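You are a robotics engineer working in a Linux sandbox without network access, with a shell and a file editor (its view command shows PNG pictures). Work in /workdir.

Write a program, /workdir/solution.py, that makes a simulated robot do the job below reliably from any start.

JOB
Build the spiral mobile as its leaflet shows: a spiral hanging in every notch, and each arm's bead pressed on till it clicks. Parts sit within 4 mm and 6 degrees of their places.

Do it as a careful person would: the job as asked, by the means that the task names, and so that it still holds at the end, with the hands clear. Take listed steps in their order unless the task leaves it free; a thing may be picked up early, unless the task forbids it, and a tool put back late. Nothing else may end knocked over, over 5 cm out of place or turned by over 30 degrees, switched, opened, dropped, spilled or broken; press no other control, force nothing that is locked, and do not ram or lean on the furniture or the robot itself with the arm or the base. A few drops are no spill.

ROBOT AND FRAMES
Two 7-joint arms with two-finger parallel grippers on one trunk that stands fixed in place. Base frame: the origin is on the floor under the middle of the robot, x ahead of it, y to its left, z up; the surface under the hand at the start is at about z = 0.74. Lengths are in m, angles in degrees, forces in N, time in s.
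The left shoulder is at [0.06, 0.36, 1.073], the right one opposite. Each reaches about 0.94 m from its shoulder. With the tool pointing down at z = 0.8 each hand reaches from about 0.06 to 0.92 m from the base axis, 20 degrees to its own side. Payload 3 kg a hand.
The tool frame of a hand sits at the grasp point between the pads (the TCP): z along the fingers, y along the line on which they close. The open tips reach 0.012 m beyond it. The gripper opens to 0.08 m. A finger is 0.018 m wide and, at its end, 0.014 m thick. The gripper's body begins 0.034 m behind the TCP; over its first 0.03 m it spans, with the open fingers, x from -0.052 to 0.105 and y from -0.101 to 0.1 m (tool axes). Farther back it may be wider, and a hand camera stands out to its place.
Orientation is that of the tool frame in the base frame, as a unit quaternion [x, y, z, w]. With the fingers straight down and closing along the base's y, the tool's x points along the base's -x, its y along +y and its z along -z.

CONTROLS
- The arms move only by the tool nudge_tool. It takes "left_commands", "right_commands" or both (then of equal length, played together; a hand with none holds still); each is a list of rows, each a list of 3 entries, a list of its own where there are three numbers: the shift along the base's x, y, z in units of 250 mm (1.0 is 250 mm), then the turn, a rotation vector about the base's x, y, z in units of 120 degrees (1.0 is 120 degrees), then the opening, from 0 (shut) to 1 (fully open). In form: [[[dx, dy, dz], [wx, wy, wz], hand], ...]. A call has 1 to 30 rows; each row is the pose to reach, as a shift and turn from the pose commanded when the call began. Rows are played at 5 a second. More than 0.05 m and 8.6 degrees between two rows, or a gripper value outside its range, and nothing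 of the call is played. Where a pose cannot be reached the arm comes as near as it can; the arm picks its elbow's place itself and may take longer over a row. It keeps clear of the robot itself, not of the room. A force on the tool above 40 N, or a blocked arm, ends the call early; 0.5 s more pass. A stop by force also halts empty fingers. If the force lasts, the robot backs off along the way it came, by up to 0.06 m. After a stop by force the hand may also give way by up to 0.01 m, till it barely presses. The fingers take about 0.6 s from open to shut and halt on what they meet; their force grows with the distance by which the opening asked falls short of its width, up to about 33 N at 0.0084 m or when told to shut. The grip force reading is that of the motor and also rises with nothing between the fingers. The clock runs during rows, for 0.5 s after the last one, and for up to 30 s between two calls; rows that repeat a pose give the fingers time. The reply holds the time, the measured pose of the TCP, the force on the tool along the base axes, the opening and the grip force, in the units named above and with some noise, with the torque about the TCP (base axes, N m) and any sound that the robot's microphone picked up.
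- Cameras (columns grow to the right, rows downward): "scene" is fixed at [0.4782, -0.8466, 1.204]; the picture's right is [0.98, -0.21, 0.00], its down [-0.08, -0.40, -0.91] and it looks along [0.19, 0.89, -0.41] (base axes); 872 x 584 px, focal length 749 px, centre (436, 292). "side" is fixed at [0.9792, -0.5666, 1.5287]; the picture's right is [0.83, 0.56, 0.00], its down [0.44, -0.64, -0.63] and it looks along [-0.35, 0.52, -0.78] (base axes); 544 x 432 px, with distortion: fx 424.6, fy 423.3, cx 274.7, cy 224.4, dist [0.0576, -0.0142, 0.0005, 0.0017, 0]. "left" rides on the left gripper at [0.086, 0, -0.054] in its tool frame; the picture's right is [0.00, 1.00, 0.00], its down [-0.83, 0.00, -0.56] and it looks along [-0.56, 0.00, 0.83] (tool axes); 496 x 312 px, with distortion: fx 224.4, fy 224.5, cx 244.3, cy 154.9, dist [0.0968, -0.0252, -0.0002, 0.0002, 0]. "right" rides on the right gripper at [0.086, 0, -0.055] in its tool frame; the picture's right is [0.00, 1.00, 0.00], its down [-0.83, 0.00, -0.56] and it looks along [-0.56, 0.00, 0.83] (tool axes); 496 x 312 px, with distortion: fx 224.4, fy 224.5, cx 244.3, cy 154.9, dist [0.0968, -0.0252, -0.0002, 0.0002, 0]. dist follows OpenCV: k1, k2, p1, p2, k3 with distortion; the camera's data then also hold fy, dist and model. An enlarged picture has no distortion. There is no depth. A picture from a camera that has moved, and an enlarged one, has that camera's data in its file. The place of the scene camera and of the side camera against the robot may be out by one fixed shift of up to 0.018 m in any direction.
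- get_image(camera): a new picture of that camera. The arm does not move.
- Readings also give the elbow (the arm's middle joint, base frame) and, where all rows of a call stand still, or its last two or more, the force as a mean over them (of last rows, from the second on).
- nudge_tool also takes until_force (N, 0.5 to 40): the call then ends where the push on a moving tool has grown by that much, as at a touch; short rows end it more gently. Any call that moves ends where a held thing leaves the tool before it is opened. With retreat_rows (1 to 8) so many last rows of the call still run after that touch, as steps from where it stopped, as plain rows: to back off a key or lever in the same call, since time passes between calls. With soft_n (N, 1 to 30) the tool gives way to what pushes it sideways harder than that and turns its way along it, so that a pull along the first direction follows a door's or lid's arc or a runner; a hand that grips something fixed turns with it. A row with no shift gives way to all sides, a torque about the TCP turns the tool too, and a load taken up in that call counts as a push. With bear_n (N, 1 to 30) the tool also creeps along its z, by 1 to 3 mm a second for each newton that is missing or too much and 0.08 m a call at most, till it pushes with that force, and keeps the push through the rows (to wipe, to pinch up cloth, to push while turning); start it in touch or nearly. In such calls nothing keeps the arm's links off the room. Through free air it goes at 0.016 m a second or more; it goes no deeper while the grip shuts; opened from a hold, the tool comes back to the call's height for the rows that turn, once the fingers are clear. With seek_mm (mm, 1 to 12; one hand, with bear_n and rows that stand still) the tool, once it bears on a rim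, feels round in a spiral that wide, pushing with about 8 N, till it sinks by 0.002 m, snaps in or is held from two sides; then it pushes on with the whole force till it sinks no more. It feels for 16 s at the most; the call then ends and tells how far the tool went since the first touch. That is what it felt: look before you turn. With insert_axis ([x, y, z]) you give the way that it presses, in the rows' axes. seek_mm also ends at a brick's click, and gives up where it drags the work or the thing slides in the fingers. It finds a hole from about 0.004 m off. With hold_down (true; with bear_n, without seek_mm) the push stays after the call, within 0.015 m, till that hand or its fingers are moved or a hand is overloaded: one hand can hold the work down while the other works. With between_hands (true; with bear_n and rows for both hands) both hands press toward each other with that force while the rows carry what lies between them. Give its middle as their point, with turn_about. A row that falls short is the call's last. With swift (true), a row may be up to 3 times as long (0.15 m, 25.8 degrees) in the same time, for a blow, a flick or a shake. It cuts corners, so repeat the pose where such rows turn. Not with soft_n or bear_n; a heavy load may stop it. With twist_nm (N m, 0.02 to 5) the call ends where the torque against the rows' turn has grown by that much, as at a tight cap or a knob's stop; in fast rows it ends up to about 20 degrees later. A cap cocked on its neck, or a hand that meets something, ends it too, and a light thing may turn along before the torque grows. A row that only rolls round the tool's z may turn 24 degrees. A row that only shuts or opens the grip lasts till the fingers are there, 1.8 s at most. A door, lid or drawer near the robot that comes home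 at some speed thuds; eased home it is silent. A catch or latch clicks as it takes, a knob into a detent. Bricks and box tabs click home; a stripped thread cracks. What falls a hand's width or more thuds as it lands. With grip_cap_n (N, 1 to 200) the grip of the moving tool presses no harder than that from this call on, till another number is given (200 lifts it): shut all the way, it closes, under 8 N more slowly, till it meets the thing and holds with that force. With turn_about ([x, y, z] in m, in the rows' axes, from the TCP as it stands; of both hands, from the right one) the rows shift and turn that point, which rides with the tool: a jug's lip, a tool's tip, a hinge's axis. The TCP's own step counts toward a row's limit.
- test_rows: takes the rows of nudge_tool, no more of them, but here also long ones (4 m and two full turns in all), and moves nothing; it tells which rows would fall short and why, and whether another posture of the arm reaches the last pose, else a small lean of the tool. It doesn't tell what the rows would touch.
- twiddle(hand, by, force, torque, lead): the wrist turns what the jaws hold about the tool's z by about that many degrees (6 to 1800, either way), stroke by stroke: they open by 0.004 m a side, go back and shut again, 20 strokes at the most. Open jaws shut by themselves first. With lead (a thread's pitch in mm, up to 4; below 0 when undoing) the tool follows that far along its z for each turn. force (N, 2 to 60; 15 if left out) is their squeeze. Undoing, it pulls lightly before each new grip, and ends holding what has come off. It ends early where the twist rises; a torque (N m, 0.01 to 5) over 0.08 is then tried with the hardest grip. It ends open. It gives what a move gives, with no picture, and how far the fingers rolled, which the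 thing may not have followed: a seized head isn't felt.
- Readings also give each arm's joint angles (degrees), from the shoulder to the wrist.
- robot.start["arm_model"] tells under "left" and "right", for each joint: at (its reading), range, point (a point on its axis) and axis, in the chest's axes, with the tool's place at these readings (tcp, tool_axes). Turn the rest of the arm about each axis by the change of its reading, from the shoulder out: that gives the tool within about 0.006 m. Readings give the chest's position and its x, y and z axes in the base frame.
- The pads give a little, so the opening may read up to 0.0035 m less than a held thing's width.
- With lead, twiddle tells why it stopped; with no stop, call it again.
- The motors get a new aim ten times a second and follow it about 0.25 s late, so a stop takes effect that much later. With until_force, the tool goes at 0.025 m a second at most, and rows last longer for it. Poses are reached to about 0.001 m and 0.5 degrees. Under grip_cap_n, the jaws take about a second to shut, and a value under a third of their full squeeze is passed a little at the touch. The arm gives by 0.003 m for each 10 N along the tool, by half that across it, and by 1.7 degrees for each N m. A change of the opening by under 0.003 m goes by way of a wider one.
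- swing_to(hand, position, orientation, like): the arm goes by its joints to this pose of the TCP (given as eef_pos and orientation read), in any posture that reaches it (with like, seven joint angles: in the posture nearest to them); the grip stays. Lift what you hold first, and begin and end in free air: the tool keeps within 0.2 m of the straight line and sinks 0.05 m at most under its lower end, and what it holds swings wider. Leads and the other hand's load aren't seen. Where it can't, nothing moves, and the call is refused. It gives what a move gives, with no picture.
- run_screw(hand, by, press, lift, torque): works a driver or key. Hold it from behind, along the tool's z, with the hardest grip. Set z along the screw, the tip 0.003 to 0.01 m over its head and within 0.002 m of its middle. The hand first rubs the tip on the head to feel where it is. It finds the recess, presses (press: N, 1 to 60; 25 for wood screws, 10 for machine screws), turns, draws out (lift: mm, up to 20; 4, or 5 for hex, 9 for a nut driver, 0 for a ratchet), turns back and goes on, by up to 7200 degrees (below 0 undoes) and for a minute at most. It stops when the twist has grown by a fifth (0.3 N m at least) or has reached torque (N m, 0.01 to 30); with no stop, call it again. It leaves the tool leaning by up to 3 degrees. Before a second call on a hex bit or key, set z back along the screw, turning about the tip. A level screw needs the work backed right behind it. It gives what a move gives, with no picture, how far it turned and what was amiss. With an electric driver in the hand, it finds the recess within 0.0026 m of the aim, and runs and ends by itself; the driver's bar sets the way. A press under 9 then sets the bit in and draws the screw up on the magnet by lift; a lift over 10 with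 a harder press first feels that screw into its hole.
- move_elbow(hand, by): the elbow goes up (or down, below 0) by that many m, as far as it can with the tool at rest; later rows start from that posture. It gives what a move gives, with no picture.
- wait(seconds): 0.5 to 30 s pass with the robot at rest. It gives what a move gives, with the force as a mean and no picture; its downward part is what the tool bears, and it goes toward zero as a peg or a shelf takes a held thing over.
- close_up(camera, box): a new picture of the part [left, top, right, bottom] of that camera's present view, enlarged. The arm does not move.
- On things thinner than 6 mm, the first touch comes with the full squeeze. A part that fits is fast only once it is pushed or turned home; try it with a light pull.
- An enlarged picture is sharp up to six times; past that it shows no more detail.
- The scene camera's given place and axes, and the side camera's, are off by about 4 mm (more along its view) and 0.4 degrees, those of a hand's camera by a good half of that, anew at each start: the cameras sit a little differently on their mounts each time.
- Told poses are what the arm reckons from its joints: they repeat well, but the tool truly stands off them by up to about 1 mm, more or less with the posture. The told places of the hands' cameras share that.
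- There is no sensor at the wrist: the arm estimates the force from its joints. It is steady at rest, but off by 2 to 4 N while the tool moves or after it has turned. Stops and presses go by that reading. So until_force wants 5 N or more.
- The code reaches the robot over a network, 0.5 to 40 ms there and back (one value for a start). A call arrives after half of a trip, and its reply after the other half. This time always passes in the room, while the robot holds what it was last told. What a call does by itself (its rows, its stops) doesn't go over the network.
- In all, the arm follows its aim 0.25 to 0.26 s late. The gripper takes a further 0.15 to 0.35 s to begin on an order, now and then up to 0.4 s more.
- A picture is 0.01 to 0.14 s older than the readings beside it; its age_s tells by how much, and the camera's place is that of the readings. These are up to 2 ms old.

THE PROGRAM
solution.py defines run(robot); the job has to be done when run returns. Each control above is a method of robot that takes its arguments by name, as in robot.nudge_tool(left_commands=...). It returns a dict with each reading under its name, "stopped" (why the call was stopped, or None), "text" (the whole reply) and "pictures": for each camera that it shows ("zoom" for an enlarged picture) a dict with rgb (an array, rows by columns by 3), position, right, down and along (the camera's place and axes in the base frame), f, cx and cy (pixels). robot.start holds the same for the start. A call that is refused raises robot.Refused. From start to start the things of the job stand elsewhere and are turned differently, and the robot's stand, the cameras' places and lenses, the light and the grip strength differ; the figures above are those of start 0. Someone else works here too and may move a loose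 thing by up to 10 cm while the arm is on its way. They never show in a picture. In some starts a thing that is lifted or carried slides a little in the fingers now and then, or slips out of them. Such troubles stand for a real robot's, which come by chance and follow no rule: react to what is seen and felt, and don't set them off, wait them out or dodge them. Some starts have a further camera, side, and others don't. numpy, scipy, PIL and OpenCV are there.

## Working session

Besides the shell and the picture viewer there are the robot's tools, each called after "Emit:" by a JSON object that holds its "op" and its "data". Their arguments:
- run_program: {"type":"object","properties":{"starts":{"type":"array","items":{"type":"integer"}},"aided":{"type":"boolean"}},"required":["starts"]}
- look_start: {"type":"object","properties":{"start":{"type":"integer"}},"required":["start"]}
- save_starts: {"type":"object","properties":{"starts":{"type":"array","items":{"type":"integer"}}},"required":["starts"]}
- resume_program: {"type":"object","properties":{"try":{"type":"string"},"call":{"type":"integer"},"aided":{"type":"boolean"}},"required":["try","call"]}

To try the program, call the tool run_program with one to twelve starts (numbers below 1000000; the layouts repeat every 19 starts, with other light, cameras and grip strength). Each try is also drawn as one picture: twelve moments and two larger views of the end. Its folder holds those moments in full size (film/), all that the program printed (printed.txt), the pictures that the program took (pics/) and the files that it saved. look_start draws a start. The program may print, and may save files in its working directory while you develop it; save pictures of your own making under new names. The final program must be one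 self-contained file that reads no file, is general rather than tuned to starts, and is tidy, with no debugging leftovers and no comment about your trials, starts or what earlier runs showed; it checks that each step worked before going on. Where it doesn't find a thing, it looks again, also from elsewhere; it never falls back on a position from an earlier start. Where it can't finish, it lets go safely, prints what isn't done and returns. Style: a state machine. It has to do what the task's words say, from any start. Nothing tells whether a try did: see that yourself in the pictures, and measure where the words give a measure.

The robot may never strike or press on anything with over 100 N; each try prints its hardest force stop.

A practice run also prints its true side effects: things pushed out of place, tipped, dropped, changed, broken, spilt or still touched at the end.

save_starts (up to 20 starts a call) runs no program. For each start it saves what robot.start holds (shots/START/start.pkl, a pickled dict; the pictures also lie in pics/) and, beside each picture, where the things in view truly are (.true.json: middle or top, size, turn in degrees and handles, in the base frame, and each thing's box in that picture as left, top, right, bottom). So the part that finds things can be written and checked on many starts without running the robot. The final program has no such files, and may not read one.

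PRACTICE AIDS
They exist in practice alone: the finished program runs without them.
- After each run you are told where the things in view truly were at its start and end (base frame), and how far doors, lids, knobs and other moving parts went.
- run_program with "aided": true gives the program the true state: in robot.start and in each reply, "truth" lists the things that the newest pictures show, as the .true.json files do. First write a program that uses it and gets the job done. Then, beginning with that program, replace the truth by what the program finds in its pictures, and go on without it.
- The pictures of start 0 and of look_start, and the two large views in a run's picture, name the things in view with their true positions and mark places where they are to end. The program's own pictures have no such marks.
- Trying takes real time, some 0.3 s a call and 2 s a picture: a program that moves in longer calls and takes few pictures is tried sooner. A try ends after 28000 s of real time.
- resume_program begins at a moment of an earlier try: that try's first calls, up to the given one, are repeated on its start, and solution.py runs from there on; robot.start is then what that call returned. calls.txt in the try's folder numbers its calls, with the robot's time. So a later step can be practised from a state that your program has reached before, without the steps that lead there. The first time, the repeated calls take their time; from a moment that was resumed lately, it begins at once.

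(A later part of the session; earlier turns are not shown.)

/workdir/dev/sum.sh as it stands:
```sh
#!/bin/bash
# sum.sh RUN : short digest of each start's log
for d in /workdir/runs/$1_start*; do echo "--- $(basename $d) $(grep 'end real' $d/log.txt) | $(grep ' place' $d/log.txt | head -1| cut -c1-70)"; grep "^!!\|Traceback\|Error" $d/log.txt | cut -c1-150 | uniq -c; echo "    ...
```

Emit:
{"op": "run_program", "data": {"starts": [93,94,95,96,97,98,99,100,101,102,103,104]}}

```text
start 93: the program ran to its end; ended at 1466 s after 1044 calls; force stops 0; side effects: none; picture: runs/047_start93/film.png
truly, at the start (base frame, m): mobile foot middle [0.615, -0.041, 0.755], turned -50.0 degrees; mobile post middle [0.653, -0.166, 0.749], turned -90.0 degrees; mobile hub middle [0.504, -0.333, 0.762], turned 20.0 degrees; mobile arm middle [0.648, -0.218, 0.76], turned -80.0 degrees; mobile spiral middle [0.508, 0.122, 0.754], turned -86.0 degrees; mobile spiral middle [0.705, 0.252, 0.754], turned -97.0 degrees; mobile arm middle [0.654, -0.253, 0.76], turned -80.0 degrees; mobile spiral middle [0.716, 0.173, 0.754], turned -91.0 degrees; mobile spiral middle [0.502, 0.189, 0.754], turned -91.0 degrees; mobile arm middle [0.66, -0.289, 0.76], turned -80.0 degrees; mobile spiral middle [0.523, 0.255, 0.754], turned -89.0 degrees; mobile spiral middle [0.675, 0.106, 0.754], turned -83.0 degrees; mobile arm middle [0.666, -0.324, 0.76], turned -80.0 degrees; mobile spiral middle [0.75, 0.334, 0.754], turned -97.0 degrees; mobile spiral middle [0.573, 0.373, 0.754], turned -72.0 degrees; end bead middle [0.773, -0.392, 0.749], turned -85.0 degrees
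truly, at the end (base frame, m): mobile foot middle [0.609, -0.06, 0.755], turned -93.0 degrees; mobile post middle [0.609, -0.06, 0.835], turned 179.0 degrees; mobile hub middle [0.609, -0.059, 0.926], turned 0.0 degrees; mobile arm middle [0.608, -0.128, 0.931], turned -2.0 degrees; mobile spiral middle [0.609, -0.116, 0.866], turned -2.0 degrees; mobile spiral middle [0.608, -0.158, 0.864], turned -2.0 degrees; mobile arm middle [0.541, -0.057, 0.931], turned -93.0 degrees; mobile spiral middle [0.551, -0.058, 0.866], turned -92.0 degrees; mobile spiral middle [0.709, -0.058, 0.864], turned 91.0 degrees; mobile arm middle [0.608, 0.009, 0.931], turned -179.0 degrees; mobile spiral middle [0.609, -0.001, 0.866], turned -179.0 degrees; mobile spiral middle [0.608, 0.039, 0.864], turned -179.0 degrees; mobile arm middle [0.678, -0.059, 0.931], turned 90.0 degrees; mobile spiral middle [0.668, -0.059, 0.866], turned 91.0 degrees; mobile spiral middle [0.51, -0.056, 0.864], turned -93.0 degrees; end bead middle [0.607, -0.188, 0.928], turned -2.0 degrees
The mobile is built.

start 94: the program ran to its end; ended at 1710 s after 1177 calls; force stops 0; side effects: none; picture: runs/047_start94/film.png
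truly, at the start (base frame, m): mobile foot middle [0.773, 0.098, 0.755], turned 170.0 degrees; mobile post middle [0.703, -0.078, 0.749], turned -95.0 degrees; mobile hub middle [0.75, -0.335, 0.762], turned 41.0 degrees; mobile arm middle [0.706, -0.134, 0.76], turned -90.0 degrees; mobile spiral middle [0.582, 0.23, 0.754], turned -86.0 degrees; mobile spiral middle [0.778, 0.35, 0.754], turned -84.0 degrees; mobile arm middle [0.706, -0.17, 0.76], turned -90.0 degrees; mobile spiral middle [0.74, 0.286, 0.754], turned -91.0 degrees; mobile spiral middle [0.567, 0.296, 0.754], turned -90.0 degrees; mobile arm middle [0.707, -0.206, 0.76], turned -90.0 degrees; mobile spiral middle [0.581, 0.366, 0.754], turned -91.0 degrees; mobile spiral middle [0.76, 0.218, 0.754], turned -89.0 degrees; mobile arm middle [0.707, -0.242, 0.76], turned -90.0 degrees; mobile spiral middle [0.814, 0.434, 0.754], turned -95.0 degrees; mobile spiral middle [0.623, 0.465, 0.754], turned -79.0 degrees; end bead middle [0.662, -0.029, 0.749], turned -42.0 degrees
truly, at the end (base frame, m): mobile foot middle [0.68, 0.033, 0.755], turned 179.0 degrees; mobile post middle [0.68, 0.033, 0.835], turned -180.0 degrees; mobile hub middle [0.68, 0.033, 0.926], turned 91.0 degrees; mobile arm middle [0.683, -0.035, 0.931], turned 1.0 degrees; mobile spiral middle [0.682, -0.024, 0.866], turned 3.0 degrees; mobile spiral middle [0.684, -0.065, 0.864], turned 2.0 degrees; mobile arm middle [0.612, 0.032, 0.931], turned -89.0 degrees; mobile spiral middle [0.623, 0.032, 0.866], turned -90.0 degrees; mobile spiral middle [0.78, 0.038, 0.864], turned 93.0 degrees; mobile arm middle [0.678, 0.102, 0.931], turned -179.0 degrees; mobile spiral middle [0.679, 0.091, 0.866], turned -179.0 degrees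; mobile spiral middle [0.677, 0.132, 0.864], turned -179.0 degrees; mobile arm middle [0.749, 0.036, 0.931], turned 92.0 degrees; mobile spiral middle [0.738, 0.036, 0.866], turned 94.0 degrees; mobile spiral middle [0.583, 0.031, 0.864], turned -89.0 degrees; end bead middle [0.685, -0.095, 0.928], turned -11.0 degrees
Trouble with the hub on the post: the hub slipped out of the right hand.
Trouble with the hub on the post: the hub slipped out of the right hand.
Trouble with the outer spirals: the blue spiral slipped out of the left hand.
The mobile is built.

start 95: the program ran to its end; ended at 1537 s after 1060 calls; force stops 0; side effects: none; picture: runs/047_start95/film.png
truly, at the start (base frame, m): mobile foot middle [0.821, -0.031, 0.755], turned -84.0 degrees; mobile post middle [0.764, -0.199, 0.749], turned -109.0 degrees; mobile hub middle [0.602, -0.145, 0.762], turned 63.0 degrees; mobile arm middle [0.751, -0.279, 0.76], turned -86.0 degrees; mobile spiral middle [0.608, 0.113, 0.754], turned -97.0 degrees; mobile spiral middle [0.786, 0.248, 0.754], turned -92.0 degrees; mobile arm middle [0.754, -0.315, 0.76], turned -86.0 degrees; mobile spiral middle [0.789, 0.178, 0.754], turned -89.0 degrees; mobile spiral middle [0.597, 0.183, 0.754], turned -89.0 degrees; mobile arm middle [0.756, -0.351, 0.76], turned -86.0 degrees; mobile spiral middle [0.607, 0.254, 0.754], turned -87.0 degrees; mobile spiral middle [0.821, 0.098, 0.754], turned -85.0 degrees; mobile arm middle [0.758, -0.387, 0.76], turned -86.0 degrees; mobile spiral middle [0.807, 0.342, 0.754], turned -104.0 degrees; mobile spiral middle [0.616, 0.34, 0.754], turned -97.0 degrees; end bead middle [0.61, 0.002, 0.749], turned -48.0 degrees
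truly, at the end (base frame, m): mobile foot middle [0.74, -0.099, 0.755], turned -91.0 degrees; mobile post middle [0.74, -0.099, 0.835], turned 89.0 degrees; mobile hub middle [0.74, -0.099, 0.926], turned 91.0 degrees; mobile arm middle [0.741, -0.168, 0.931], turned 0.0 degrees; mobile spiral middle [0.741, -0.157, 0.866], turned 0.0 degrees; mobile spiral middle [0.741, -0.198, 0.864], turned 1.0 degrees; mobile arm middle [0.671, -0.1, 0.931], turned -90.0 degrees; mobile spiral middle [0.681, -0.1, 0.866], turned -89.0 degrees; mobile spiral middle [0.838, -0.098, 0.864], turned 91.0 degrees; mobile arm middle [0.737, -0.03, 0.931], turned -178.0 degrees; mobile spiral middle [0.738, -0.042, 0.866], turned -177.0 degrees; mobile spiral middle [0.736, 0.0, 0.864], turned -177.0 degrees; mobile arm middle [0.808, -0.098, 0.931], turned 90.0 degrees; mobile spiral middle [0.797, -0.098, 0.866], turned 91.0 degrees; mobile spiral middle [0.642, -0.101, 0.864], turned -89.0 degrees; end bead middle [0.742, -0.228, 0.928], turned 174.0 degrees
Trouble with the outer spirals: the fingers missed the green spiral.
The mobile is built.

start 96: the program ran to its end; ended at 2964 s after 2027 calls; force stops 0; side effects: none; picture: runs/047_start96/film.png
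truly, at the start (base frame, m): mobile foot middle [0.754, -0.063, 0.755], turned -123.0 degrees; mobile post middle [0.593, -0.217, 0.749], turned -73.0 degrees; mobile hub middle [0.618, -0.354, 0.762], turned 89.0 degrees; mobile arm middle [0.765, -0.307, 0.76], turned -104.0 degrees; mobile spiral middle [0.553, 0.068, 0.754], turned -95.0 degrees; mobile spiral middle [0.833, 0.197, 0.754], turned -91.0 degrees; mobile arm middle [0.756, -0.342, 0.76], turned -104.0 degrees; mobile spiral middle [0.784, 0.129, 0.754], turned -90.0 degrees; mobile spiral middle [0.545, 0.143, 0.754], turned -89.0 degrees; mobile arm middle [0.747, -0.376, 0.76], turned -104.0 degrees; mobile spiral middle [0.592, 0.197, 0.754], turned -92.0 degrees; mobile spiral middle [0.749, 0.07, 0.754], turned -90.0 degrees; mobile arm middle [0.738, -0.411, 0.76], turned -104.0 degrees; mobile spiral middle [0.788, 0.282, 0.754], turned -113.0 degrees; mobile spiral middle [0.609, 0.285, 0.754], turned -113.0 degrees; end bead middle [0.568, -0.012, 0.749], turned 23.0 degrees
truly, at the end (base frame, m): mobile foot middle [0.689, -0.129, 0.755], turned 0.0 degrees; mobile post middle [0.69, -0.129, 0.835], turned 90.0 degrees; mobile hub middle [0.693, -0.129, 0.926], turned -90.0 degrees; mobile arm middle [0.767, -0.128, 0.926], turned 90.0 degrees; mobile spiral middle [0.695, -0.067, 0.866], turned 177.0 degrees; mobile spiral middle [0.798, -0.127, 0.857], turned 90.0 degrees; mobile arm middle [0.695, -0.2, 0.931], turned 2.0 degrees; mobile spiral middle [0.695, -0.188, 0.866], turned 5.0 degrees; mobile spiral middle [0.697, -0.026, 0.863], turned 177.0 degrees; mobile arm middle [0.583, -0.076, 0.759], turned 44.0 degrees; mobile spiral middle [0.565, -0.17, 0.754], turned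 141.0 degrees; mobile spiral middle [0.455, -0.126, 0.754], turned -91.0 degrees; mobile arm middle [0.695, -0.057, 0.93], turned 176.0 degrees; mobile spiral middle [0.757, -0.128, 0.862], turned 90.0 degrees; mobile spiral middle [0.697, -0.227, 0.864], turned 5.0 degrees; end bead middle [0.568, -0.012, 0.749], turned 23.0 degrees
Trouble with the post in the foot: the post slipped out of the right hand.
Trouble with the inner spirals: the fingers met something above the orange spiral.
Trouble with the inner spirals: the orange spiral doesn't hang on its arm.
Trouble with the beads: the yellow bead missed its pin.
Trouble with the beads: an arm isn't where it should be.
Trouble with the beads: an arm isn't where it should be.
Trouble with the beads: an arm isn't where it should be.
Trouble with the beads: an arm isn't where it should be.
Trouble with the beads: an arm isn't where it should be.
Trouble with the beads: an arm isn't where it should be.
Trouble with the beads: an arm isn't where it should be.
Trouble with the beads: an arm isn't where it should be.
Trouble with the beads: an arm isn't where it should be.
Trouble with the beads: an arm isn't where it should be.
Trouble with the beads: an arm isn't where it should be.
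Trouble with the beads: an arm isn't where it should be.
Trouble with the beads: an arm isn't where it should be.
Trouble with the beads: an arm isn't where it should be.
Trouble with the beads: an arm isn't where it should be.
Trouble with the beads: an arm isn't where it should be.
Trouble with the beads: an arm isn't where it should be.
Trouble with the beads: an arm isn't where it should be.
Trouble with the beads: an arm isn't where it should be.
Trouble with the beads: an arm isn't where it should be.
Not done: the beads; standing the mobile upright.

start 97: the program ran to its end; ended at 1745 s after 1151 calls; force stops 0; side effects: none; picture: runs/047_start97/film.png
truly, at the start (base frame, m): mobile foot middle [0.773, 0.038, 0.755], turned 114.0 degrees; mobile post middle [0.781, -0.113, 0.749], turned -106.0 degrees; mobile hub middle [0.646, -0.215, 0.762], turned 100.0 degrees; mobile arm middle [0.83, -0.21, 0.76], turned -109.0 degrees; mobile spiral middle [0.631, 0.181, 0.754], turned -87.0 degrees; mobile spiral middle [0.788, 0.289, 0.754], turned -91.0 degrees; mobile arm middle [0.819, -0.244, 0.76], turned -109.0 degrees; mobile spiral middle [0.799, 0.236, 0.754], turned -90.0 degrees; mobile spiral middle [0.617, 0.241, 0.754], turned -94.0 degrees; mobile arm middle [0.807, -0.278, 0.76], turned -109.0 degrees; mobile spiral middle [0.612, 0.303, 0.754], turned -95.0 degrees; mobile spiral middle [0.812, 0.176, 0.754], turned -92.0 degrees; mobile arm middle [0.796, -0.312, 0.76], turned -109.0 degrees; mobile spiral middle [0.881, 0.374, 0.754], turned -115.0 degrees; mobile spiral middle [0.651, 0.382, 0.754], turned -92.0 degrees; end bead middle [0.584, -0.109, 0.749], turned -99.0 degrees
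truly, at the end (base frame, m): mobile foot middle [0.72, -0.04, 0.755], turned 89.0 degrees; mobile post middle [0.72, -0.04, 0.835], turned 90.0 degrees; mobile hub middle [0.72, -0.04, 0.926], turned 91.0 degrees; mobile arm middle [0.721, -0.109, 0.931], turned 0.0 degrees; mobile spiral middle [0.721, -0.097, 0.866], turned 1.0 degrees; mobile spiral middle [0.721, -0.138, 0.864], turned -1.0 degrees; mobile arm middle [0.651, -0.042, 0.931], turned -89.0 degrees; mobile spiral middle [0.719, 0.018, 0.866], turned -179.0 degrees; mobile spiral middle [0.819, -0.038, 0.864], turned 91.0 degrees; mobile arm middle [0.718, 0.029, 0.931], turned -179.0 degrees; mobile spiral middle [0.662, -0.042, 0.866], turned -88.0 degrees; mobile spiral middle [0.718, 0.057, 0.864], turned -179.0 degrees; mobile arm middle [0.789, -0.038, 0.931], turned 91.0 degrees; mobile spiral middle [0.777, -0.039, 0.866], turned 90.0 degrees; mobile spiral middle [0.622, -0.043, 0.864], turned -89.0 degrees; end bead middle [0.721, -0.169, 0.928], turned 7.0 degrees
Trouble with the beads: the green bead slipped out of the left hand.
The mobile is built.

start 98: the program ran to its end; ended at 1842 s after 1244 calls; force stops 0; side effects: none; picture: runs/047_start98/film.png
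truly, at the start (base frame, m): mobile foot middle [0.632, 0.024, 0.755], turned 100.0 degrees; mobile post middle [0.651, -0.119, 0.749], turned -111.0 degrees; mobile hub middle [0.495, -0.155, 0.762], turned 123.0 degrees; mobile arm middle [0.685, -0.224, 0.76], turned -76.0 degrees; mobile spiral middle [0.498, 0.152, 0.754], turned -82.0 degrees; mobile spiral middle [0.711, 0.299, 0.754], turned -86.0 degrees; mobile arm middle [0.694, -0.259, 0.76], turned -76.0 degrees; mobile spiral middle [0.689, 0.235, 0.754], turned -83.0 degrees; mobile spiral middle [0.493, 0.24, 0.754], turned -98.0 degrees; mobile arm middle [0.702, -0.294, 0.76], turned -76.0 degrees; mobile spiral middle [0.506, 0.315, 0.754], turned -88.0 degrees; mobile spiral middle [0.689, 0.155, 0.754], turned -89.0 degrees; mobile arm middle [0.711, -0.329, 0.76], turned -76.0 degrees; mobile spiral middle [0.745, 0.376, 0.754], turned -74.0 degrees; mobile spiral middle [0.542, 0.405, 0.754], turned -66.0 degrees; end bead middle [0.776, -0.086, 0.749], turned -46.0 degrees
truly, at the end (base frame, m): mobile foot middle [0.668, -0.047, 0.755], turned 89.0 degrees; mobile post middle [0.668, -0.047, 0.835], turned -90.0 degrees; mobile hub middle [0.668, -0.047, 0.926], turned 91.0 degrees; mobile arm middle [0.67, -0.116, 0.931], turned 0.0 degrees; mobile spiral middle [0.669, -0.105, 0.866], turned 1.0 degrees; mobile spiral middle [0.67, -0.145, 0.864], turned 0.0 degrees; mobile arm middle [0.599, -0.049, 0.931], turned -89.0 degrees; mobile spiral middle [0.611, -0.048, 0.866], turned -89.0 degrees; mobile spiral middle [0.768, -0.044, 0.864], turned 92.0 degrees; mobile arm middle [0.666, 0.021, 0.931], turned -180.0 degrees; mobile spiral middle [0.667, 0.01, 0.866], turned -179.0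 degrees; mobile spiral middle [0.666, 0.052, 0.864], turned -178.0 degrees; mobile arm middle [0.737, -0.045, 0.931], turned 91.0 degrees; mobile spiral middle [0.726, -0.046, 0.866], turned 91.0 degrees; mobile spiral middle [0.57, -0.049, 0.864], turned -90.0 degrees; end bead middle [0.671, -0.176, 0.928], turned -179.0 degrees
Trouble with the outer spirals: the blue spiral didn't sit right in the fingers.
Trouble with the beads: the blue bead slipped out of the left hand.
Trouble with the beads: the blue bead slipped out of the right hand.
The mobile is built.

start 99: the program ran to its end; ended at 1958 s after 1308 calls; force stops 0; side effects: none; picture: runs/047_start99/film.png
truly, at the start (base frame, m): mobile foot middle [0.695, 0.061, 0.755], turned 68.0 degrees; mobile post middle [0.69, -0.093, 0.749], turned -95.0 degrees; mobile hub middle [0.615, -0.16, 0.762], turned 73.0 degrees; mobile arm middle [0.744, -0.179, 0.76], turned -98.0 degrees; mobile spiral middle [0.562, 0.222, 0.754], turned -90.0 degrees; mobile spiral middle [0.772, 0.353, 0.754], turned -91.0 degrees; mobile arm middle [0.739, -0.215, 0.76], turned -98.0 degrees; mobile spiral middle [0.745, 0.278, 0.754], turned -89.0 degrees; mobile spiral middle [0.569, 0.284, 0.754], turned -84.0 degrees; mobile arm middle [0.734, -0.25, 0.76], turned -98.0 degrees; mobile spiral middle [0.58, 0.348, 0.754], turned -92.0 degrees; mobile spiral middle [0.739, 0.217, 0.754], turned -91.0 degrees; mobile arm middle [0.728, -0.286, 0.76], turned -98.0 degrees; mobile spiral middle [0.791, 0.428, 0.754], turned -86.0 degrees; mobile spiral middle [0.568, 0.443, 0.754], turned -113.0 degrees; end bead middle [0.543, 0.108, 0.749], turned -26.0 degrees
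truly, at the end (base frame, m): mobile foot middle [0.675, 0.013, 0.755], turned 89.0 degrees; mobile post middle [0.675, 0.013, 0.835], turned -179.0 degrees; mobile hub middle [0.675, 0.013, 0.926], turned -179.0 degrees; mobile arm middle [0.677, -0.055, 0.931], turned 2.0 degrees; mobile spiral middle [0.677, -0.044, 0.866], turned 2.0 degrees; mobile spiral middle [0.679, -0.086, 0.864], turned 2.0 degrees; mobile arm middle [0.606, 0.011, 0.931], turned -89.0 degrees; mobile spiral middle [0.617, 0.012, 0.866], turned -90.0 degrees; mobile spiral middle [0.774, 0.015, 0.864], turned 91.0 degrees; mobile arm middle [0.672, 0.082, 0.931], turned -178.0 degrees; mobile spiral middle [0.673, 0.071, 0.866], turned -178.0 degrees; mobile spiral middle [0.671, 0.111, 0.864], turned -177.0 degrees; mobile arm middle [0.743, 0.014, 0.931], turned 90.0 degrees; mobile spiral middle [0.732, 0.014, 0.866], turned 93.0 degrees; mobile spiral middle [0.577, 0.01, 0.864], turned -90.0 degrees; end bead middle [0.68, -0.116, 0.928], turned -147.0 degrees
Trouble with the post in the foot: the post doesn't go home.
Trouble with the post in the foot: the post doesn't go home.
Trouble with the post in the foot: the post doesn't go home.
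Trouble with the inner spirals: the orange spiral didn't sit right in the fingers.
Trouble with the beads: the yellow bead missed its pin.
The mobile is built.

start 100: the program ran to its end; ended at 1527 s after 1081 calls; force stops 0; side effects: none; picture: runs/047_start100/film.png
truly, at the start (base frame, m): mobile foot middle [0.687, 0.073, 0.755], turned 177.0 degrees; mobile post middle [0.587, -0.067, 0.749], turned -97.0 degrees; mobile hub middle [0.863, -0.275, 0.762], turned -102.0 degrees; mobile arm middle [0.574, -0.17, 0.76], turned -58.0 degrees; mobile spiral middle [0.534, 0.213, 0.754], turned -83.0 degrees; mobile spiral middle [0.692, 0.348, 0.754], turned -90.0 degrees; mobile arm middle [0.592, -0.2, 0.76], turned -58.0 degrees; mobile spiral middle [0.701, 0.297, 0.754], turned -91.0 degrees; mobile spiral middle [0.508, 0.289, 0.754], turned -85.0 degrees; mobile arm middle [0.611, -0.231, 0.76], turned -58.0 degrees; mobile spiral middle [0.503, 0.358, 0.754], turned -91.0 degrees; mobile spiral middle [0.699, 0.22, 0.754], turned -90.0 degrees; mobile arm middle [0.63, -0.262, 0.76], turned -58.0 degrees; mobile spiral middle [0.745, 0.43, 0.754], turned -74.0 degrees; mobile spiral middle [0.509, 0.433, 0.754], turned -90.0 degrees; end bead middle [0.559, 0.061, 0.749], turned -104.0 degrees
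truly, at the end (base frame, m): mobile foot middle [0.658, -0.007, 0.755], turned 179.0 degrees; mobile post middle [0.658, -0.007, 0.835], turned -180.0 degrees; mobile hub middle [0.658, -0.007, 0.926], turned -90.0 degrees; mobile arm middle [0.658, -0.075, 0.931], turned -1.0 degrees; mobile spiral middle [0.658, -0.065, 0.866], turned 0.0 degrees; mobile spiral middle [0.658, -0.105, 0.864], turned 0.0 degrees; mobile arm middle [0.589, -0.008, 0.931], turned -89.0 degrees; mobile spiral middle [0.716, -0.005, 0.866], turned 92.0 degrees; mobile spiral middle [0.756, -0.004, 0.864], turned 92.0 degrees; mobile arm middle [0.656, 0.062, 0.931], turned -179.0 degrees; mobile spiral middle [0.6, -0.008, 0.866], turned -88.0 degrees; mobile spiral middle [0.655, 0.092, 0.864], turned -178.0 degrees; mobile arm middle [0.727, -0.005, 0.931], turned 91.0 degrees; mobile spiral middle [0.657, 0.051, 0.866], turned -178.0 degrees; mobile spiral middle [0.559, -0.009, 0.864], turned -88.0 degrees; end bead middle [0.658, -0.136, 0.928], turned 0.0 degrees
The mobile is built.

start 101: the program ran to its end; ended at 1983 s after 1369 calls; force stops 0; side effects: none; picture: runs/047_start101/film.png
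truly, at the start (base frame, m): mobile foot middle [0.605, 0.137, 0.755], turned -98.0 degrees; mobile post middle [0.694, -0.008, 0.749], turned -71.0 degrees; mobile hub middle [0.477, -0.209, 0.762], turned -112.0 degrees; mobile arm middle [0.658, -0.114, 0.76], turned -95.0 degrees; mobile spiral middle [0.495, 0.258, 0.754], turned -89.0 degrees; mobile spiral middle [0.737, 0.4, 0.754], turned -98.0 degrees; mobile arm middle [0.654, -0.15, 0.76], turned -95.0 degrees; mobile spiral middle [0.699, 0.336, 0.754], turned -90.0 degrees; mobile spiral middle [0.512, 0.329, 0.754], turned -85.0 degrees; mobile arm middle [0.651, -0.186, 0.76], turned -95.0 degrees; mobile spiral middle [0.56, 0.394, 0.754], turned -89.0 degrees; mobile spiral middle [0.716, 0.283, 0.754], turned -89.0 degrees; mobile arm middle [0.648, -0.222, 0.76], turned -95.0 degrees; mobile spiral middle [0.732, 0.509, 0.754], turned -99.0 degrees; mobile spiral middle [0.548, 0.469, 0.754], turned -74.0 degrees; end bead middle [0.744, 0.135, 0.749], turned -168.0 degrees
truly, at the end (base frame, m): mobile foot middle [0.637, 0.075, 0.755], turned -91.0 degrees; mobile post middle [0.637, 0.075, 0.835], turned -180.0 degrees; mobile hub middle [0.637, 0.075, 0.926], turned -90.0 degrees; mobile arm middle [0.638, 0.007, 0.931], turned 0.0 degrees; mobile spiral middle [0.579, 0.074, 0.866], turned -89.0 degrees; mobile spiral middle [0.638, -0.023, 0.864], turned 1.0 degrees; mobile arm middle [0.569, 0.074, 0.931], turned -89.0 degrees; mobile spiral middle [0.638, 0.017, 0.866], turned 0.0 degrees; mobile spiral middle [0.737, 0.076, 0.864], turned 89.0 degrees; mobile arm middle [0.636, 0.144, 0.931], turned -179.0 degrees; mobile spiral middle [0.696, 0.076, 0.866], turned 90.0 degrees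; mobile spiral middle [0.635, 0.173, 0.864], turned -178.0 degrees; mobile arm middle [0.706, 0.076, 0.931], turned 90.0 degrees; mobile spiral middle [0.636, 0.133, 0.866], turned -178.0 degrees; mobile spiral middle [0.539, 0.073, 0.864], turned -89.0 degrees; end bead middle [0.638, -0.053, 0.928], turned 3.0 degrees
Trouble with the beads: the blue bead slipped out of the left hand.
The mobile is built.

start 102: the program ran to its end; ended at 1616 s after 1116 calls; force stops 0; side effects: none; picture: runs/047_start102/film.png
truly, at the start (base frame, m): mobile foot middle [0.728, 0.04, 0.755], turned 90.0 degrees; mobile post middle [0.668, -0.059, 0.749], turned -92.0 degrees; mobile hub middle [0.459, -0.192, 0.762], turned 30.0 degrees; mobile arm middle [0.77, -0.126, 0.76], turned -65.0 degrees; mobile spiral middle [0.497, 0.159, 0.754], turned -92.0 degrees; mobile spiral middle [0.707, 0.353, 0.754], turned -93.0 degrees; mobile arm middle [0.785, -0.158, 0.76], turned -65.0 degrees; mobile spiral middle [0.724, 0.29, 0.754], turned -92.0 degrees; mobile spiral middle [0.503, 0.263, 0.754], turned -112.0 degrees; mobile arm middle [0.8, -0.191, 0.76], turned -65.0 degrees; mobile spiral middle [0.511, 0.352, 0.754], turned -96.0 degrees; mobile spiral middle [0.697, 0.167, 0.754], turned -98.0 degrees; mobile arm middle [0.816, -0.224, 0.76], turned -65.0 degrees; mobile spiral middle [0.709, 0.461, 0.754], turned -83.0 degrees; mobile spiral middle [0.525, 0.455, 0.754], turned -80.0 degrees; end bead middle [0.513, 0.005, 0.749], turned -144.0 degrees
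truly, at the end (base frame, m): mobile foot middle [0.612, -0.009, 0.755], turned 89.0 degrees; mobile post middle [0.612, -0.009, 0.835], turned 90.0 degrees; mobile hub middle [0.612, -0.009, 0.926], turned 0.0 degrees; mobile arm middle [0.612, -0.078, 0.931], turned -1.0 degrees; mobile spiral middle [0.612, -0.067, 0.866], turned -1.0 degrees; mobile spiral middle [0.612, -0.108, 0.864], turned 0.0 degrees; mobile arm middle [0.543, -0.011, 0.931], turned -90.0 degrees; mobile spiral middle [0.554, -0.011, 0.866], turned -91.0 degrees; mobile spiral middle [0.711, -0.007, 0.864], turned 92.0 degrees; mobile arm middle [0.612, 0.059, 0.931], turned 178.0 degrees; mobile spiral middle [0.612, 0.048, 0.866], turned 179.0 degrees; mobile spiral middle [0.613, 0.088, 0.864], turned 179.0 degrees; mobile arm middle [0.68, -0.008, 0.931], turned 91.0 degrees; mobile spiral middle [0.669, -0.008, 0.866], turned 92.0 degrees; mobile spiral middle [0.515, -0.011, 0.864], turned -89.0 degrees; end bead middle [0.612, -0.138, 0.928], turned -179.0 degrees
Trouble with the beads: the fingers missed the blue bead.
The mobile is built.

start 103: the program ran to its end; ended at 2296 s after 1496 calls; force stops 0; side effects: none; picture: runs/047_start103/film.png
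truly, at the start (base frame, m): mobile foot middle [0.768, 0.089, 0.755], turned 90.0 degrees; mobile post middle [0.687, -0.032, 0.749], turned -96.0 degrees; mobile hub middle [0.57, -0.216, 0.762], turned 108.0 degrees; mobile arm middle [0.715, -0.119, 0.76], turned -93.0 degrees; mobile spiral middle [0.577, 0.119, 0.754], turned -84.0 degrees; mobile spiral middle [0.851, 0.347, 0.754], turned -87.0 degrees; mobile arm middle [0.714, -0.155, 0.76], turned -93.0 degrees; mobile spiral middle [0.777, 0.276, 0.754], turned -88.0 degrees; mobile spiral middle [0.596, 0.292, 0.754], turned -91.0 degrees; mobile arm middle [0.712, -0.191, 0.76], turned -93.0 degrees; mobile spiral middle [0.57, 0.348, 0.754], turned -88.0 degrees; mobile spiral middle [0.736, 0.201, 0.754], turned -92.0 degrees; mobile arm middle [0.711, -0.227, 0.76], turned -93.0 degrees; mobile spiral middle [0.792, 0.441, 0.754], turned -98.0 degrees; mobile spiral middle [0.557, 0.406, 0.754], turned -88.0 degrees; end bead middle [0.604, -0.136, 0.749], turned -42.0 degrees
truly, at the end (base frame, m): mobile foot middle [0.661, 0.036, 0.755], turned 88.0 degrees; mobile post middle [0.661, 0.036, 0.835], turned 90.0 degrees; mobile hub middle [0.661, 0.036, 0.926], turned 91.0 degrees; mobile arm middle [0.662, -0.033, 0.931], turned 0.0 degrees; mobile spiral middle [0.662, -0.021, 0.866], turned 2.0 degrees; mobile spiral middle [0.662, -0.062, 0.864], turned 1.0 degrees; mobile arm middle [0.592, 0.034, 0.931], turned -88.0 degrees; mobile spiral middle [0.603, 0.034, 0.866], turned -89.0 degrees; mobile spiral middle [0.76, 0.038, 0.864], turned 91.0 degrees; mobile arm middle [0.658, 0.105, 0.931], turned -178.0 degrees; mobile spiral middle [0.659, 0.095, 0.866], turned -178.0 degrees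; mobile spiral middle [0.657, 0.134, 0.864], turned -178.0 degrees; mobile arm middle [0.729, 0.037, 0.931], turned 90.0 degrees; mobile spiral middle [0.719, 0.037, 0.866], turned 91.0 degrees; mobile spiral middle [0.563, 0.032, 0.864], turned -88.0 degrees; end bead middle [0.663, -0.093, 0.928], turned 180.0 degrees
Trouble with the inner spirals: the orange spiral slipped out of the left hand.
Trouble with the beads: the purple bead slipped out of the left hand.
The mobile is built.

start 104: the program ran to its end; ended at 2001 s after 1346 calls; force stops 0; side effects: none; picture: runs/047_start104/film.png
truly, at the start (base frame, m): mobile foot middle [0.673, 0.0, 0.755], turned -78.0 degrees; mobile post middle [0.657, -0.197, 0.749], turned -90.0 degrees; mobile hub middle [0.504, -0.305, 0.762], turned 156.0 degrees; mobile arm middle [0.662, -0.242, 0.76], turned -86.0 degrees; mobile spiral middle [0.533, 0.125, 0.754], turned -85.0 degrees; mobile spiral middle [0.691, 0.249, 0.754], turned -94.0 degrees; mobile arm middle [0.665, -0.278, 0.76], turned -86.0 degrees; mobile spiral middle [0.703, 0.18, 0.754], turned -86.0 degrees; mobile spiral middle [0.518, 0.195, 0.754], turned -89.0 degrees; mobile arm middle [0.667, -0.314, 0.76], turned -86.0 degrees; mobile spiral middle [0.493, 0.256, 0.754], turned -86.0 degrees; mobile spiral middle [0.699, 0.12, 0.754], turned -90.0 degrees; mobile arm middle [0.67, -0.35, 0.76], turned -86.0 degrees; mobile spiral middle [0.687, 0.335, 0.754], turned -95.0 degrees; mobile spiral middle [0.511, 0.356, 0.754], turned -117.0 degrees; end bead middle [0.478, -0.399, 0.749], turned -167.0 degrees
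truly, at the end (base frame, m): mobile foot middle [0.648, -0.067, 0.755], turned -91.0 degrees; mobile post middle [0.648, -0.067, 0.835], turned 180.0 degrees; mobile hub middle [0.648, -0.067, 0.926], turned -179.0 degrees; mobile arm middle [0.648, -0.136, 0.931], turned 0.0 degrees; mobile spiral middle [0.648, -0.125, 0.866], turned 0.0 degrees; mobile spiral middle [0.649, -0.165, 0.864], turned -1.0 degrees; mobile arm middle [0.579, -0.069, 0.931], turned -89.0 degrees; mobile spiral middle [0.59, -0.069, 0.866], turned -90.0 degrees; mobile spiral middle [0.746, -0.064, 0.864], turned 93.0 degrees; mobile arm middle [0.648, 0.001, 0.931], turned 178.0 degrees; mobile spiral middle [0.648, -0.01, 0.866], turned 178.0 degrees; mobile spiral middle [0.649, 0.031, 0.864], turned 179.0 degrees; mobile arm middle [0.716, -0.065, 0.931], turned 92.0 degrees; mobile spiral middle [0.704, -0.065, 0.866], turned 92.0 degrees; mobile spiral middle [0.551, -0.07, 0.864], turned 91.0 degrees; end bead middle [0.649, -0.196, 0.928], turned -179.0 degrees
Trouble with the inner spirals: the orange spiral didn't sit right in the fingers.
Trouble with the inner spirals: the orange spiral slipped out of the left hand.
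Trouble with the outer spirals: the purple spiral slipped out of the left hand.
Trouble with the outer spirals: the purple spiral slipped out of the left hand.
Trouble with the outer spirals: the purple spiral didn't sit right in the fingers.
The mobile is built.
```

```bash
cd /workdir && rm -rf dev/src_047 && cp -r src dev/src_047 && dev/sum.sh 047 | cut -c1-170 | head -90
```

```text
--- 047_start100 end real 1243 calls 1081 cpu 39 |    place [ 0.66 -0.01  0.77] foot [0.6866 0.0724 0.77  ] -1.9570612746
      1 !! The mobile is built.
    rings: 0.1/-0 0.3/1 -0.1/0 0.6/1 0.4/0 1.3/-0 -0.3/0 -0.1/-0 -0.2/0 0.6/1 0.1/-1 -0.6/-0 -0.2/-0  relays: 2 seeks: 0
--- 047_start101 end real 1568 calls 1369 cpu 61 |    place [0.64 0.07 0.77] foot [0.6045 0.135  0.77  ] -2.7122328093498
      1 !! SLIP the blue bead slipped out of the left hand glide<skim<travel<travel [0.459  0.122  0.8147]
      1 !! Trouble with the beads: the blue bead slipped out of the left hand.
      1 !! The mobile is built.
    rings: 0.4/0 -0.4/1 1.0/1 -0.1/1 0.1/-2 0.2/0 0.2/-1 0.7/-0 0.9/2 -0.5/-2 -0.2/-0 -0.5/-0 -0.3/0  relays: 9 seeks: 0
--- 047_start102 end real 1356 calls 1116 cpu 56 |    place [ 0.61 -0.01  0.77] foot [0.7282 0.0378 0.77  ] -0.6020116317
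      1 !! Trouble with the beads: the fingers missed the blue bead.
      1 !! The mobile is built.
    rings: 0.4/1 0.3/0 0.1/0 -0.2/-0 0.6/0 -0.0/-0 1.5/1 0.9/-0 0.6/-1 -0.4/1 -0.4/0 1.3/1 -0.5/-0  relays: 2 seeks: 0
--- 047_start103 end real 1805 calls 1496 cpu 88 |    place [0.66 0.04 0.77] foot [0.7695 0.088  0.77  ] -0.2941460314961
      1 !! SLIP the orange spiral slipped out of the left hand step<go<leaving<take [0.804  0.4403 0.8045]
      1 !! Trouble with the inner spirals: the orange spiral slipped out of the left hand.
      1 !! SLIP the purple bead slipped out of the left hand glide<skim<travel<travel [0.4847 0.0927 0.9186]
      1 !! Trouble with the beads: the purple bead slipped out of the left hand.
      1 !! The mobile is built.
    rings: 0.8/1 0.4/-0 -0.4/-0 -0.4/0 0.1/-0 0.6/-0 0.3/0 0.1/0 0.1/1 -0.3/-1 0.2/1 0.2/-1 0.2/0  relays: 13 seeks: 1
--- 047_start104 end real 1601 calls 1346 cpu 72 |    place [ 0.65 -0.07  0.77] foot [ 0.6722 -0.0017  0.77  ] 38.7569073
      1 !! Trouble with the inner spirals: the orange spiral didn't sit right in the fingers.
      1 !! SLIP the orange spiral slipped out of the left hand step<travel<travel<come_to_arm [0.6993 0.3339 0.9252]
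      1 !! Trouble with the inner spirals: the orange spiral slipped out of the left hand.
      1 !! SLIP the purple spiral slipped out of the left hand glide<cross_to<travel<travel [0.5038 0.1693 0.9198]
      1 !! Trouble with the outer spirals: the purple spiral slipped out of the left hand.
      1 !! SLIP the purple spiral slipped out of the left hand glide<cross_to<travel<travel [0.4783 0.0214 0.9584]
      1 !! Trouble with the outer spirals: the purple spiral slipped out of the left hand.
      1 !! Trouble with the outer spirals: the purple spiral didn't sit right in the fingers.
      1 !! The mobile is built.
    rings: -0.2/1 -0.5/-1 0.4/-1 1.5/-0 0.8/1 1.9/-2 1.3/-1 0.2/-1 0.8/1 0.9/-0 0.8/-1 1.0/-1  relays: 6 seeks: 0
--- 047_start93 end real 1222 calls 1044 cpu 52 |    place [ 0.61 -0.06  0.77] foot [ 0.6137 -0.0401  0.77  ] 42.0845524
      1 !! The mobile is built.
    rings: 1.3/1 -0.8/0 -0.2/1 -0.1/0 1.9/0 -0.4/-1 -0.9/-0 0.3/0 0.5/1 -0.8/1 -0.8/-1 -1.5/-1 -0.9/-0  relays: 1 seeks: 0
--- 047_start94 end real 1370 calls 1177 cpu 55 |    place [0.68 0.03 0.77] foot [0.7724 0.0946 0.77  ] -3.1906895219519
      1 !! SLIP the hub slipped out of the right hand step<travel<travel<set_hub [ 0.7492 -0.3352  1.0206]
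      1 !! Trouble with the hub on the post: the hub slipped out of the right hand.
      1 !! SLIP the hub slipped out of the right hand step<travel<travel<set_hub [ 0.7798 -0.3659  0.9261]
      1 !! Trouble with the hub on the post: the hub slipped out of the right hand.
      1 !! SLIP the blue spiral slipped out of the left hand step<travel<travel<come_to_arm [0.5796 0.2956 0.9573]
      1 !! Trouble with the outer spirals: the blue spiral slipped out of the left hand.
      1 !! The mobile is built.
    rings: 0.3/2 -0.1/-0 0.6/0 -0.1/1 -0.0/1 -0.1/-0 0.6/-0 0.3/0 -0.0/-0 -0.9/1 -0.7/-1 0.8/-0 -0.6/-0  relays: 3 seeks: 0
--- 047_start95 end real 1253 calls 1060 cpu 44 |    place [ 0.74 -0.1   0.77] foot [ 0.8194 -0.03    0.77  ] 3.62057033
      1 !! Trouble with the outer spirals: the fingers missed the green spiral.
      1 !! The mobile is built.
    rings: 0.4/1 -0.8/1 0.5/0 0.3/0 0.3/-0 -0.0/-1 -0.0/-0 -0.7/-0 -0.8/-0 -0.3/-1 -0.8/1 -0.4/-1  relays: 3 seeks: 1
--- 047_start96 end real 2473 calls 2027 cpu 106 |    place [ 0.69 -0.13  0.77] foot [ 0.7517 -0.0636  0.77  ] -7.4973934
      1 !! SLIP the post slipped out of the right hand step<travel<travel<set_post [ 0.5914 -0.2173  0.8852]
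      1 !! Trouble with the post in the foot: the post slipped out of the right hand.
      1 !! Trouble with the inner spirals: the fingers met something above the orange spiral.
      1 !! SLIP the orange spiral slipped out of the left hand step<go<thread<hang [ 0.5249 -0.1326  0.8828]
      1 !! Trouble with the inner spirals: the orange spiral doesn't hang on its arm.
      1 !! Trouble with the beads: the yellow bead missed its pin.
     20 !! Trouble with the beads: an arm isn't where it should be.
      1 !! Not done: the beads; standing the mobile upright.
    rings: -0.3/1 None 1.6/-2 0.3/1 0.7/1 -0.4/-0 0.4/-0 1.1/-1 -0.2/-1  relays: 6 seeks: 1
--- 047_start97 end real 1382 calls 1151 cpu 60 |    place [ 0.72 -0.04  0.77] foot [0.7734 0.038  0.77  ] 36.6975974664
      1 !! SLIP the green bead slipped out of the left hand glide<skim<travel<travel [ 0.5537 -0.0341  0.8329]
      1 !! Trouble with the beads: the green bead slipped out of the left hand.
      1 !! The mobile is built.
    rings: 1.1/1 0.1/1 0.4/1 0.1/0 0.0/1 0.2/-1 0.3/-0 0.9/-1 0.5/-0 -0.6/-0 -0.5/-1 -0.3/-1  relays: 6 seeks: 1
--- 047_start98 end real 1469 calls 1244 cpu 55 |    place [ 0.67 -0.05  0.77] foot [0.6322 0.0242 0.77  ] 4.44109484411
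      1 !! Trouble with the outer spirals: the blue spiral didn't sit right in the fingers.
      1 !! SLIP the blue bead slipped out of the left hand step<go<press_bead [ 0.5028 -0.0508  0.9279]
      1 !! Trouble with the beads: the blue bead slipped out of the left hand.
      1 !! SLIP the blue bead slipped out of the right hand step<go<lay_down<relay [ 0.4743 -0.097   0.7554]
      1 !! Trouble with the beads: the blue bead slipped out of the right hand.
      1 !! The mobile is built.
    rings: 0.8/1 0.3/1 0.3/0 0.2/1 -0.5/-1 0.4/-1 0.2/-2 -1.0/-0 -1.1/-0 -1.5/-0 -0.1/-2 -0.8/-2  relays: 6 seeks: 0
--- 047_start99 end real 1628 calls 1308 cpu 70 |    place [0.67 0.   0.77] foot [0.6947 0.0615 0.77  ] -6.6823027763960
      3 !! Trouble with the post in the foot: the post doesn't go home.
      1 !! Trouble with the inner spirals: the orange spiral didn't sit right in the fingers.
      1 !! Trouble with the beads: the yellow bead missed its pin.
      1 !! The mobile is built.
    rings: 1.2/0 0.3/0 -0.6/1 0.3/1 0.4/-0 -0.5/-1 0.6/-1 0.5/-0 0.8/-0 -0.4/-0 -1.1/-2 0.2/-2 -1.3/-1  relays: 3 seeks: 1
```

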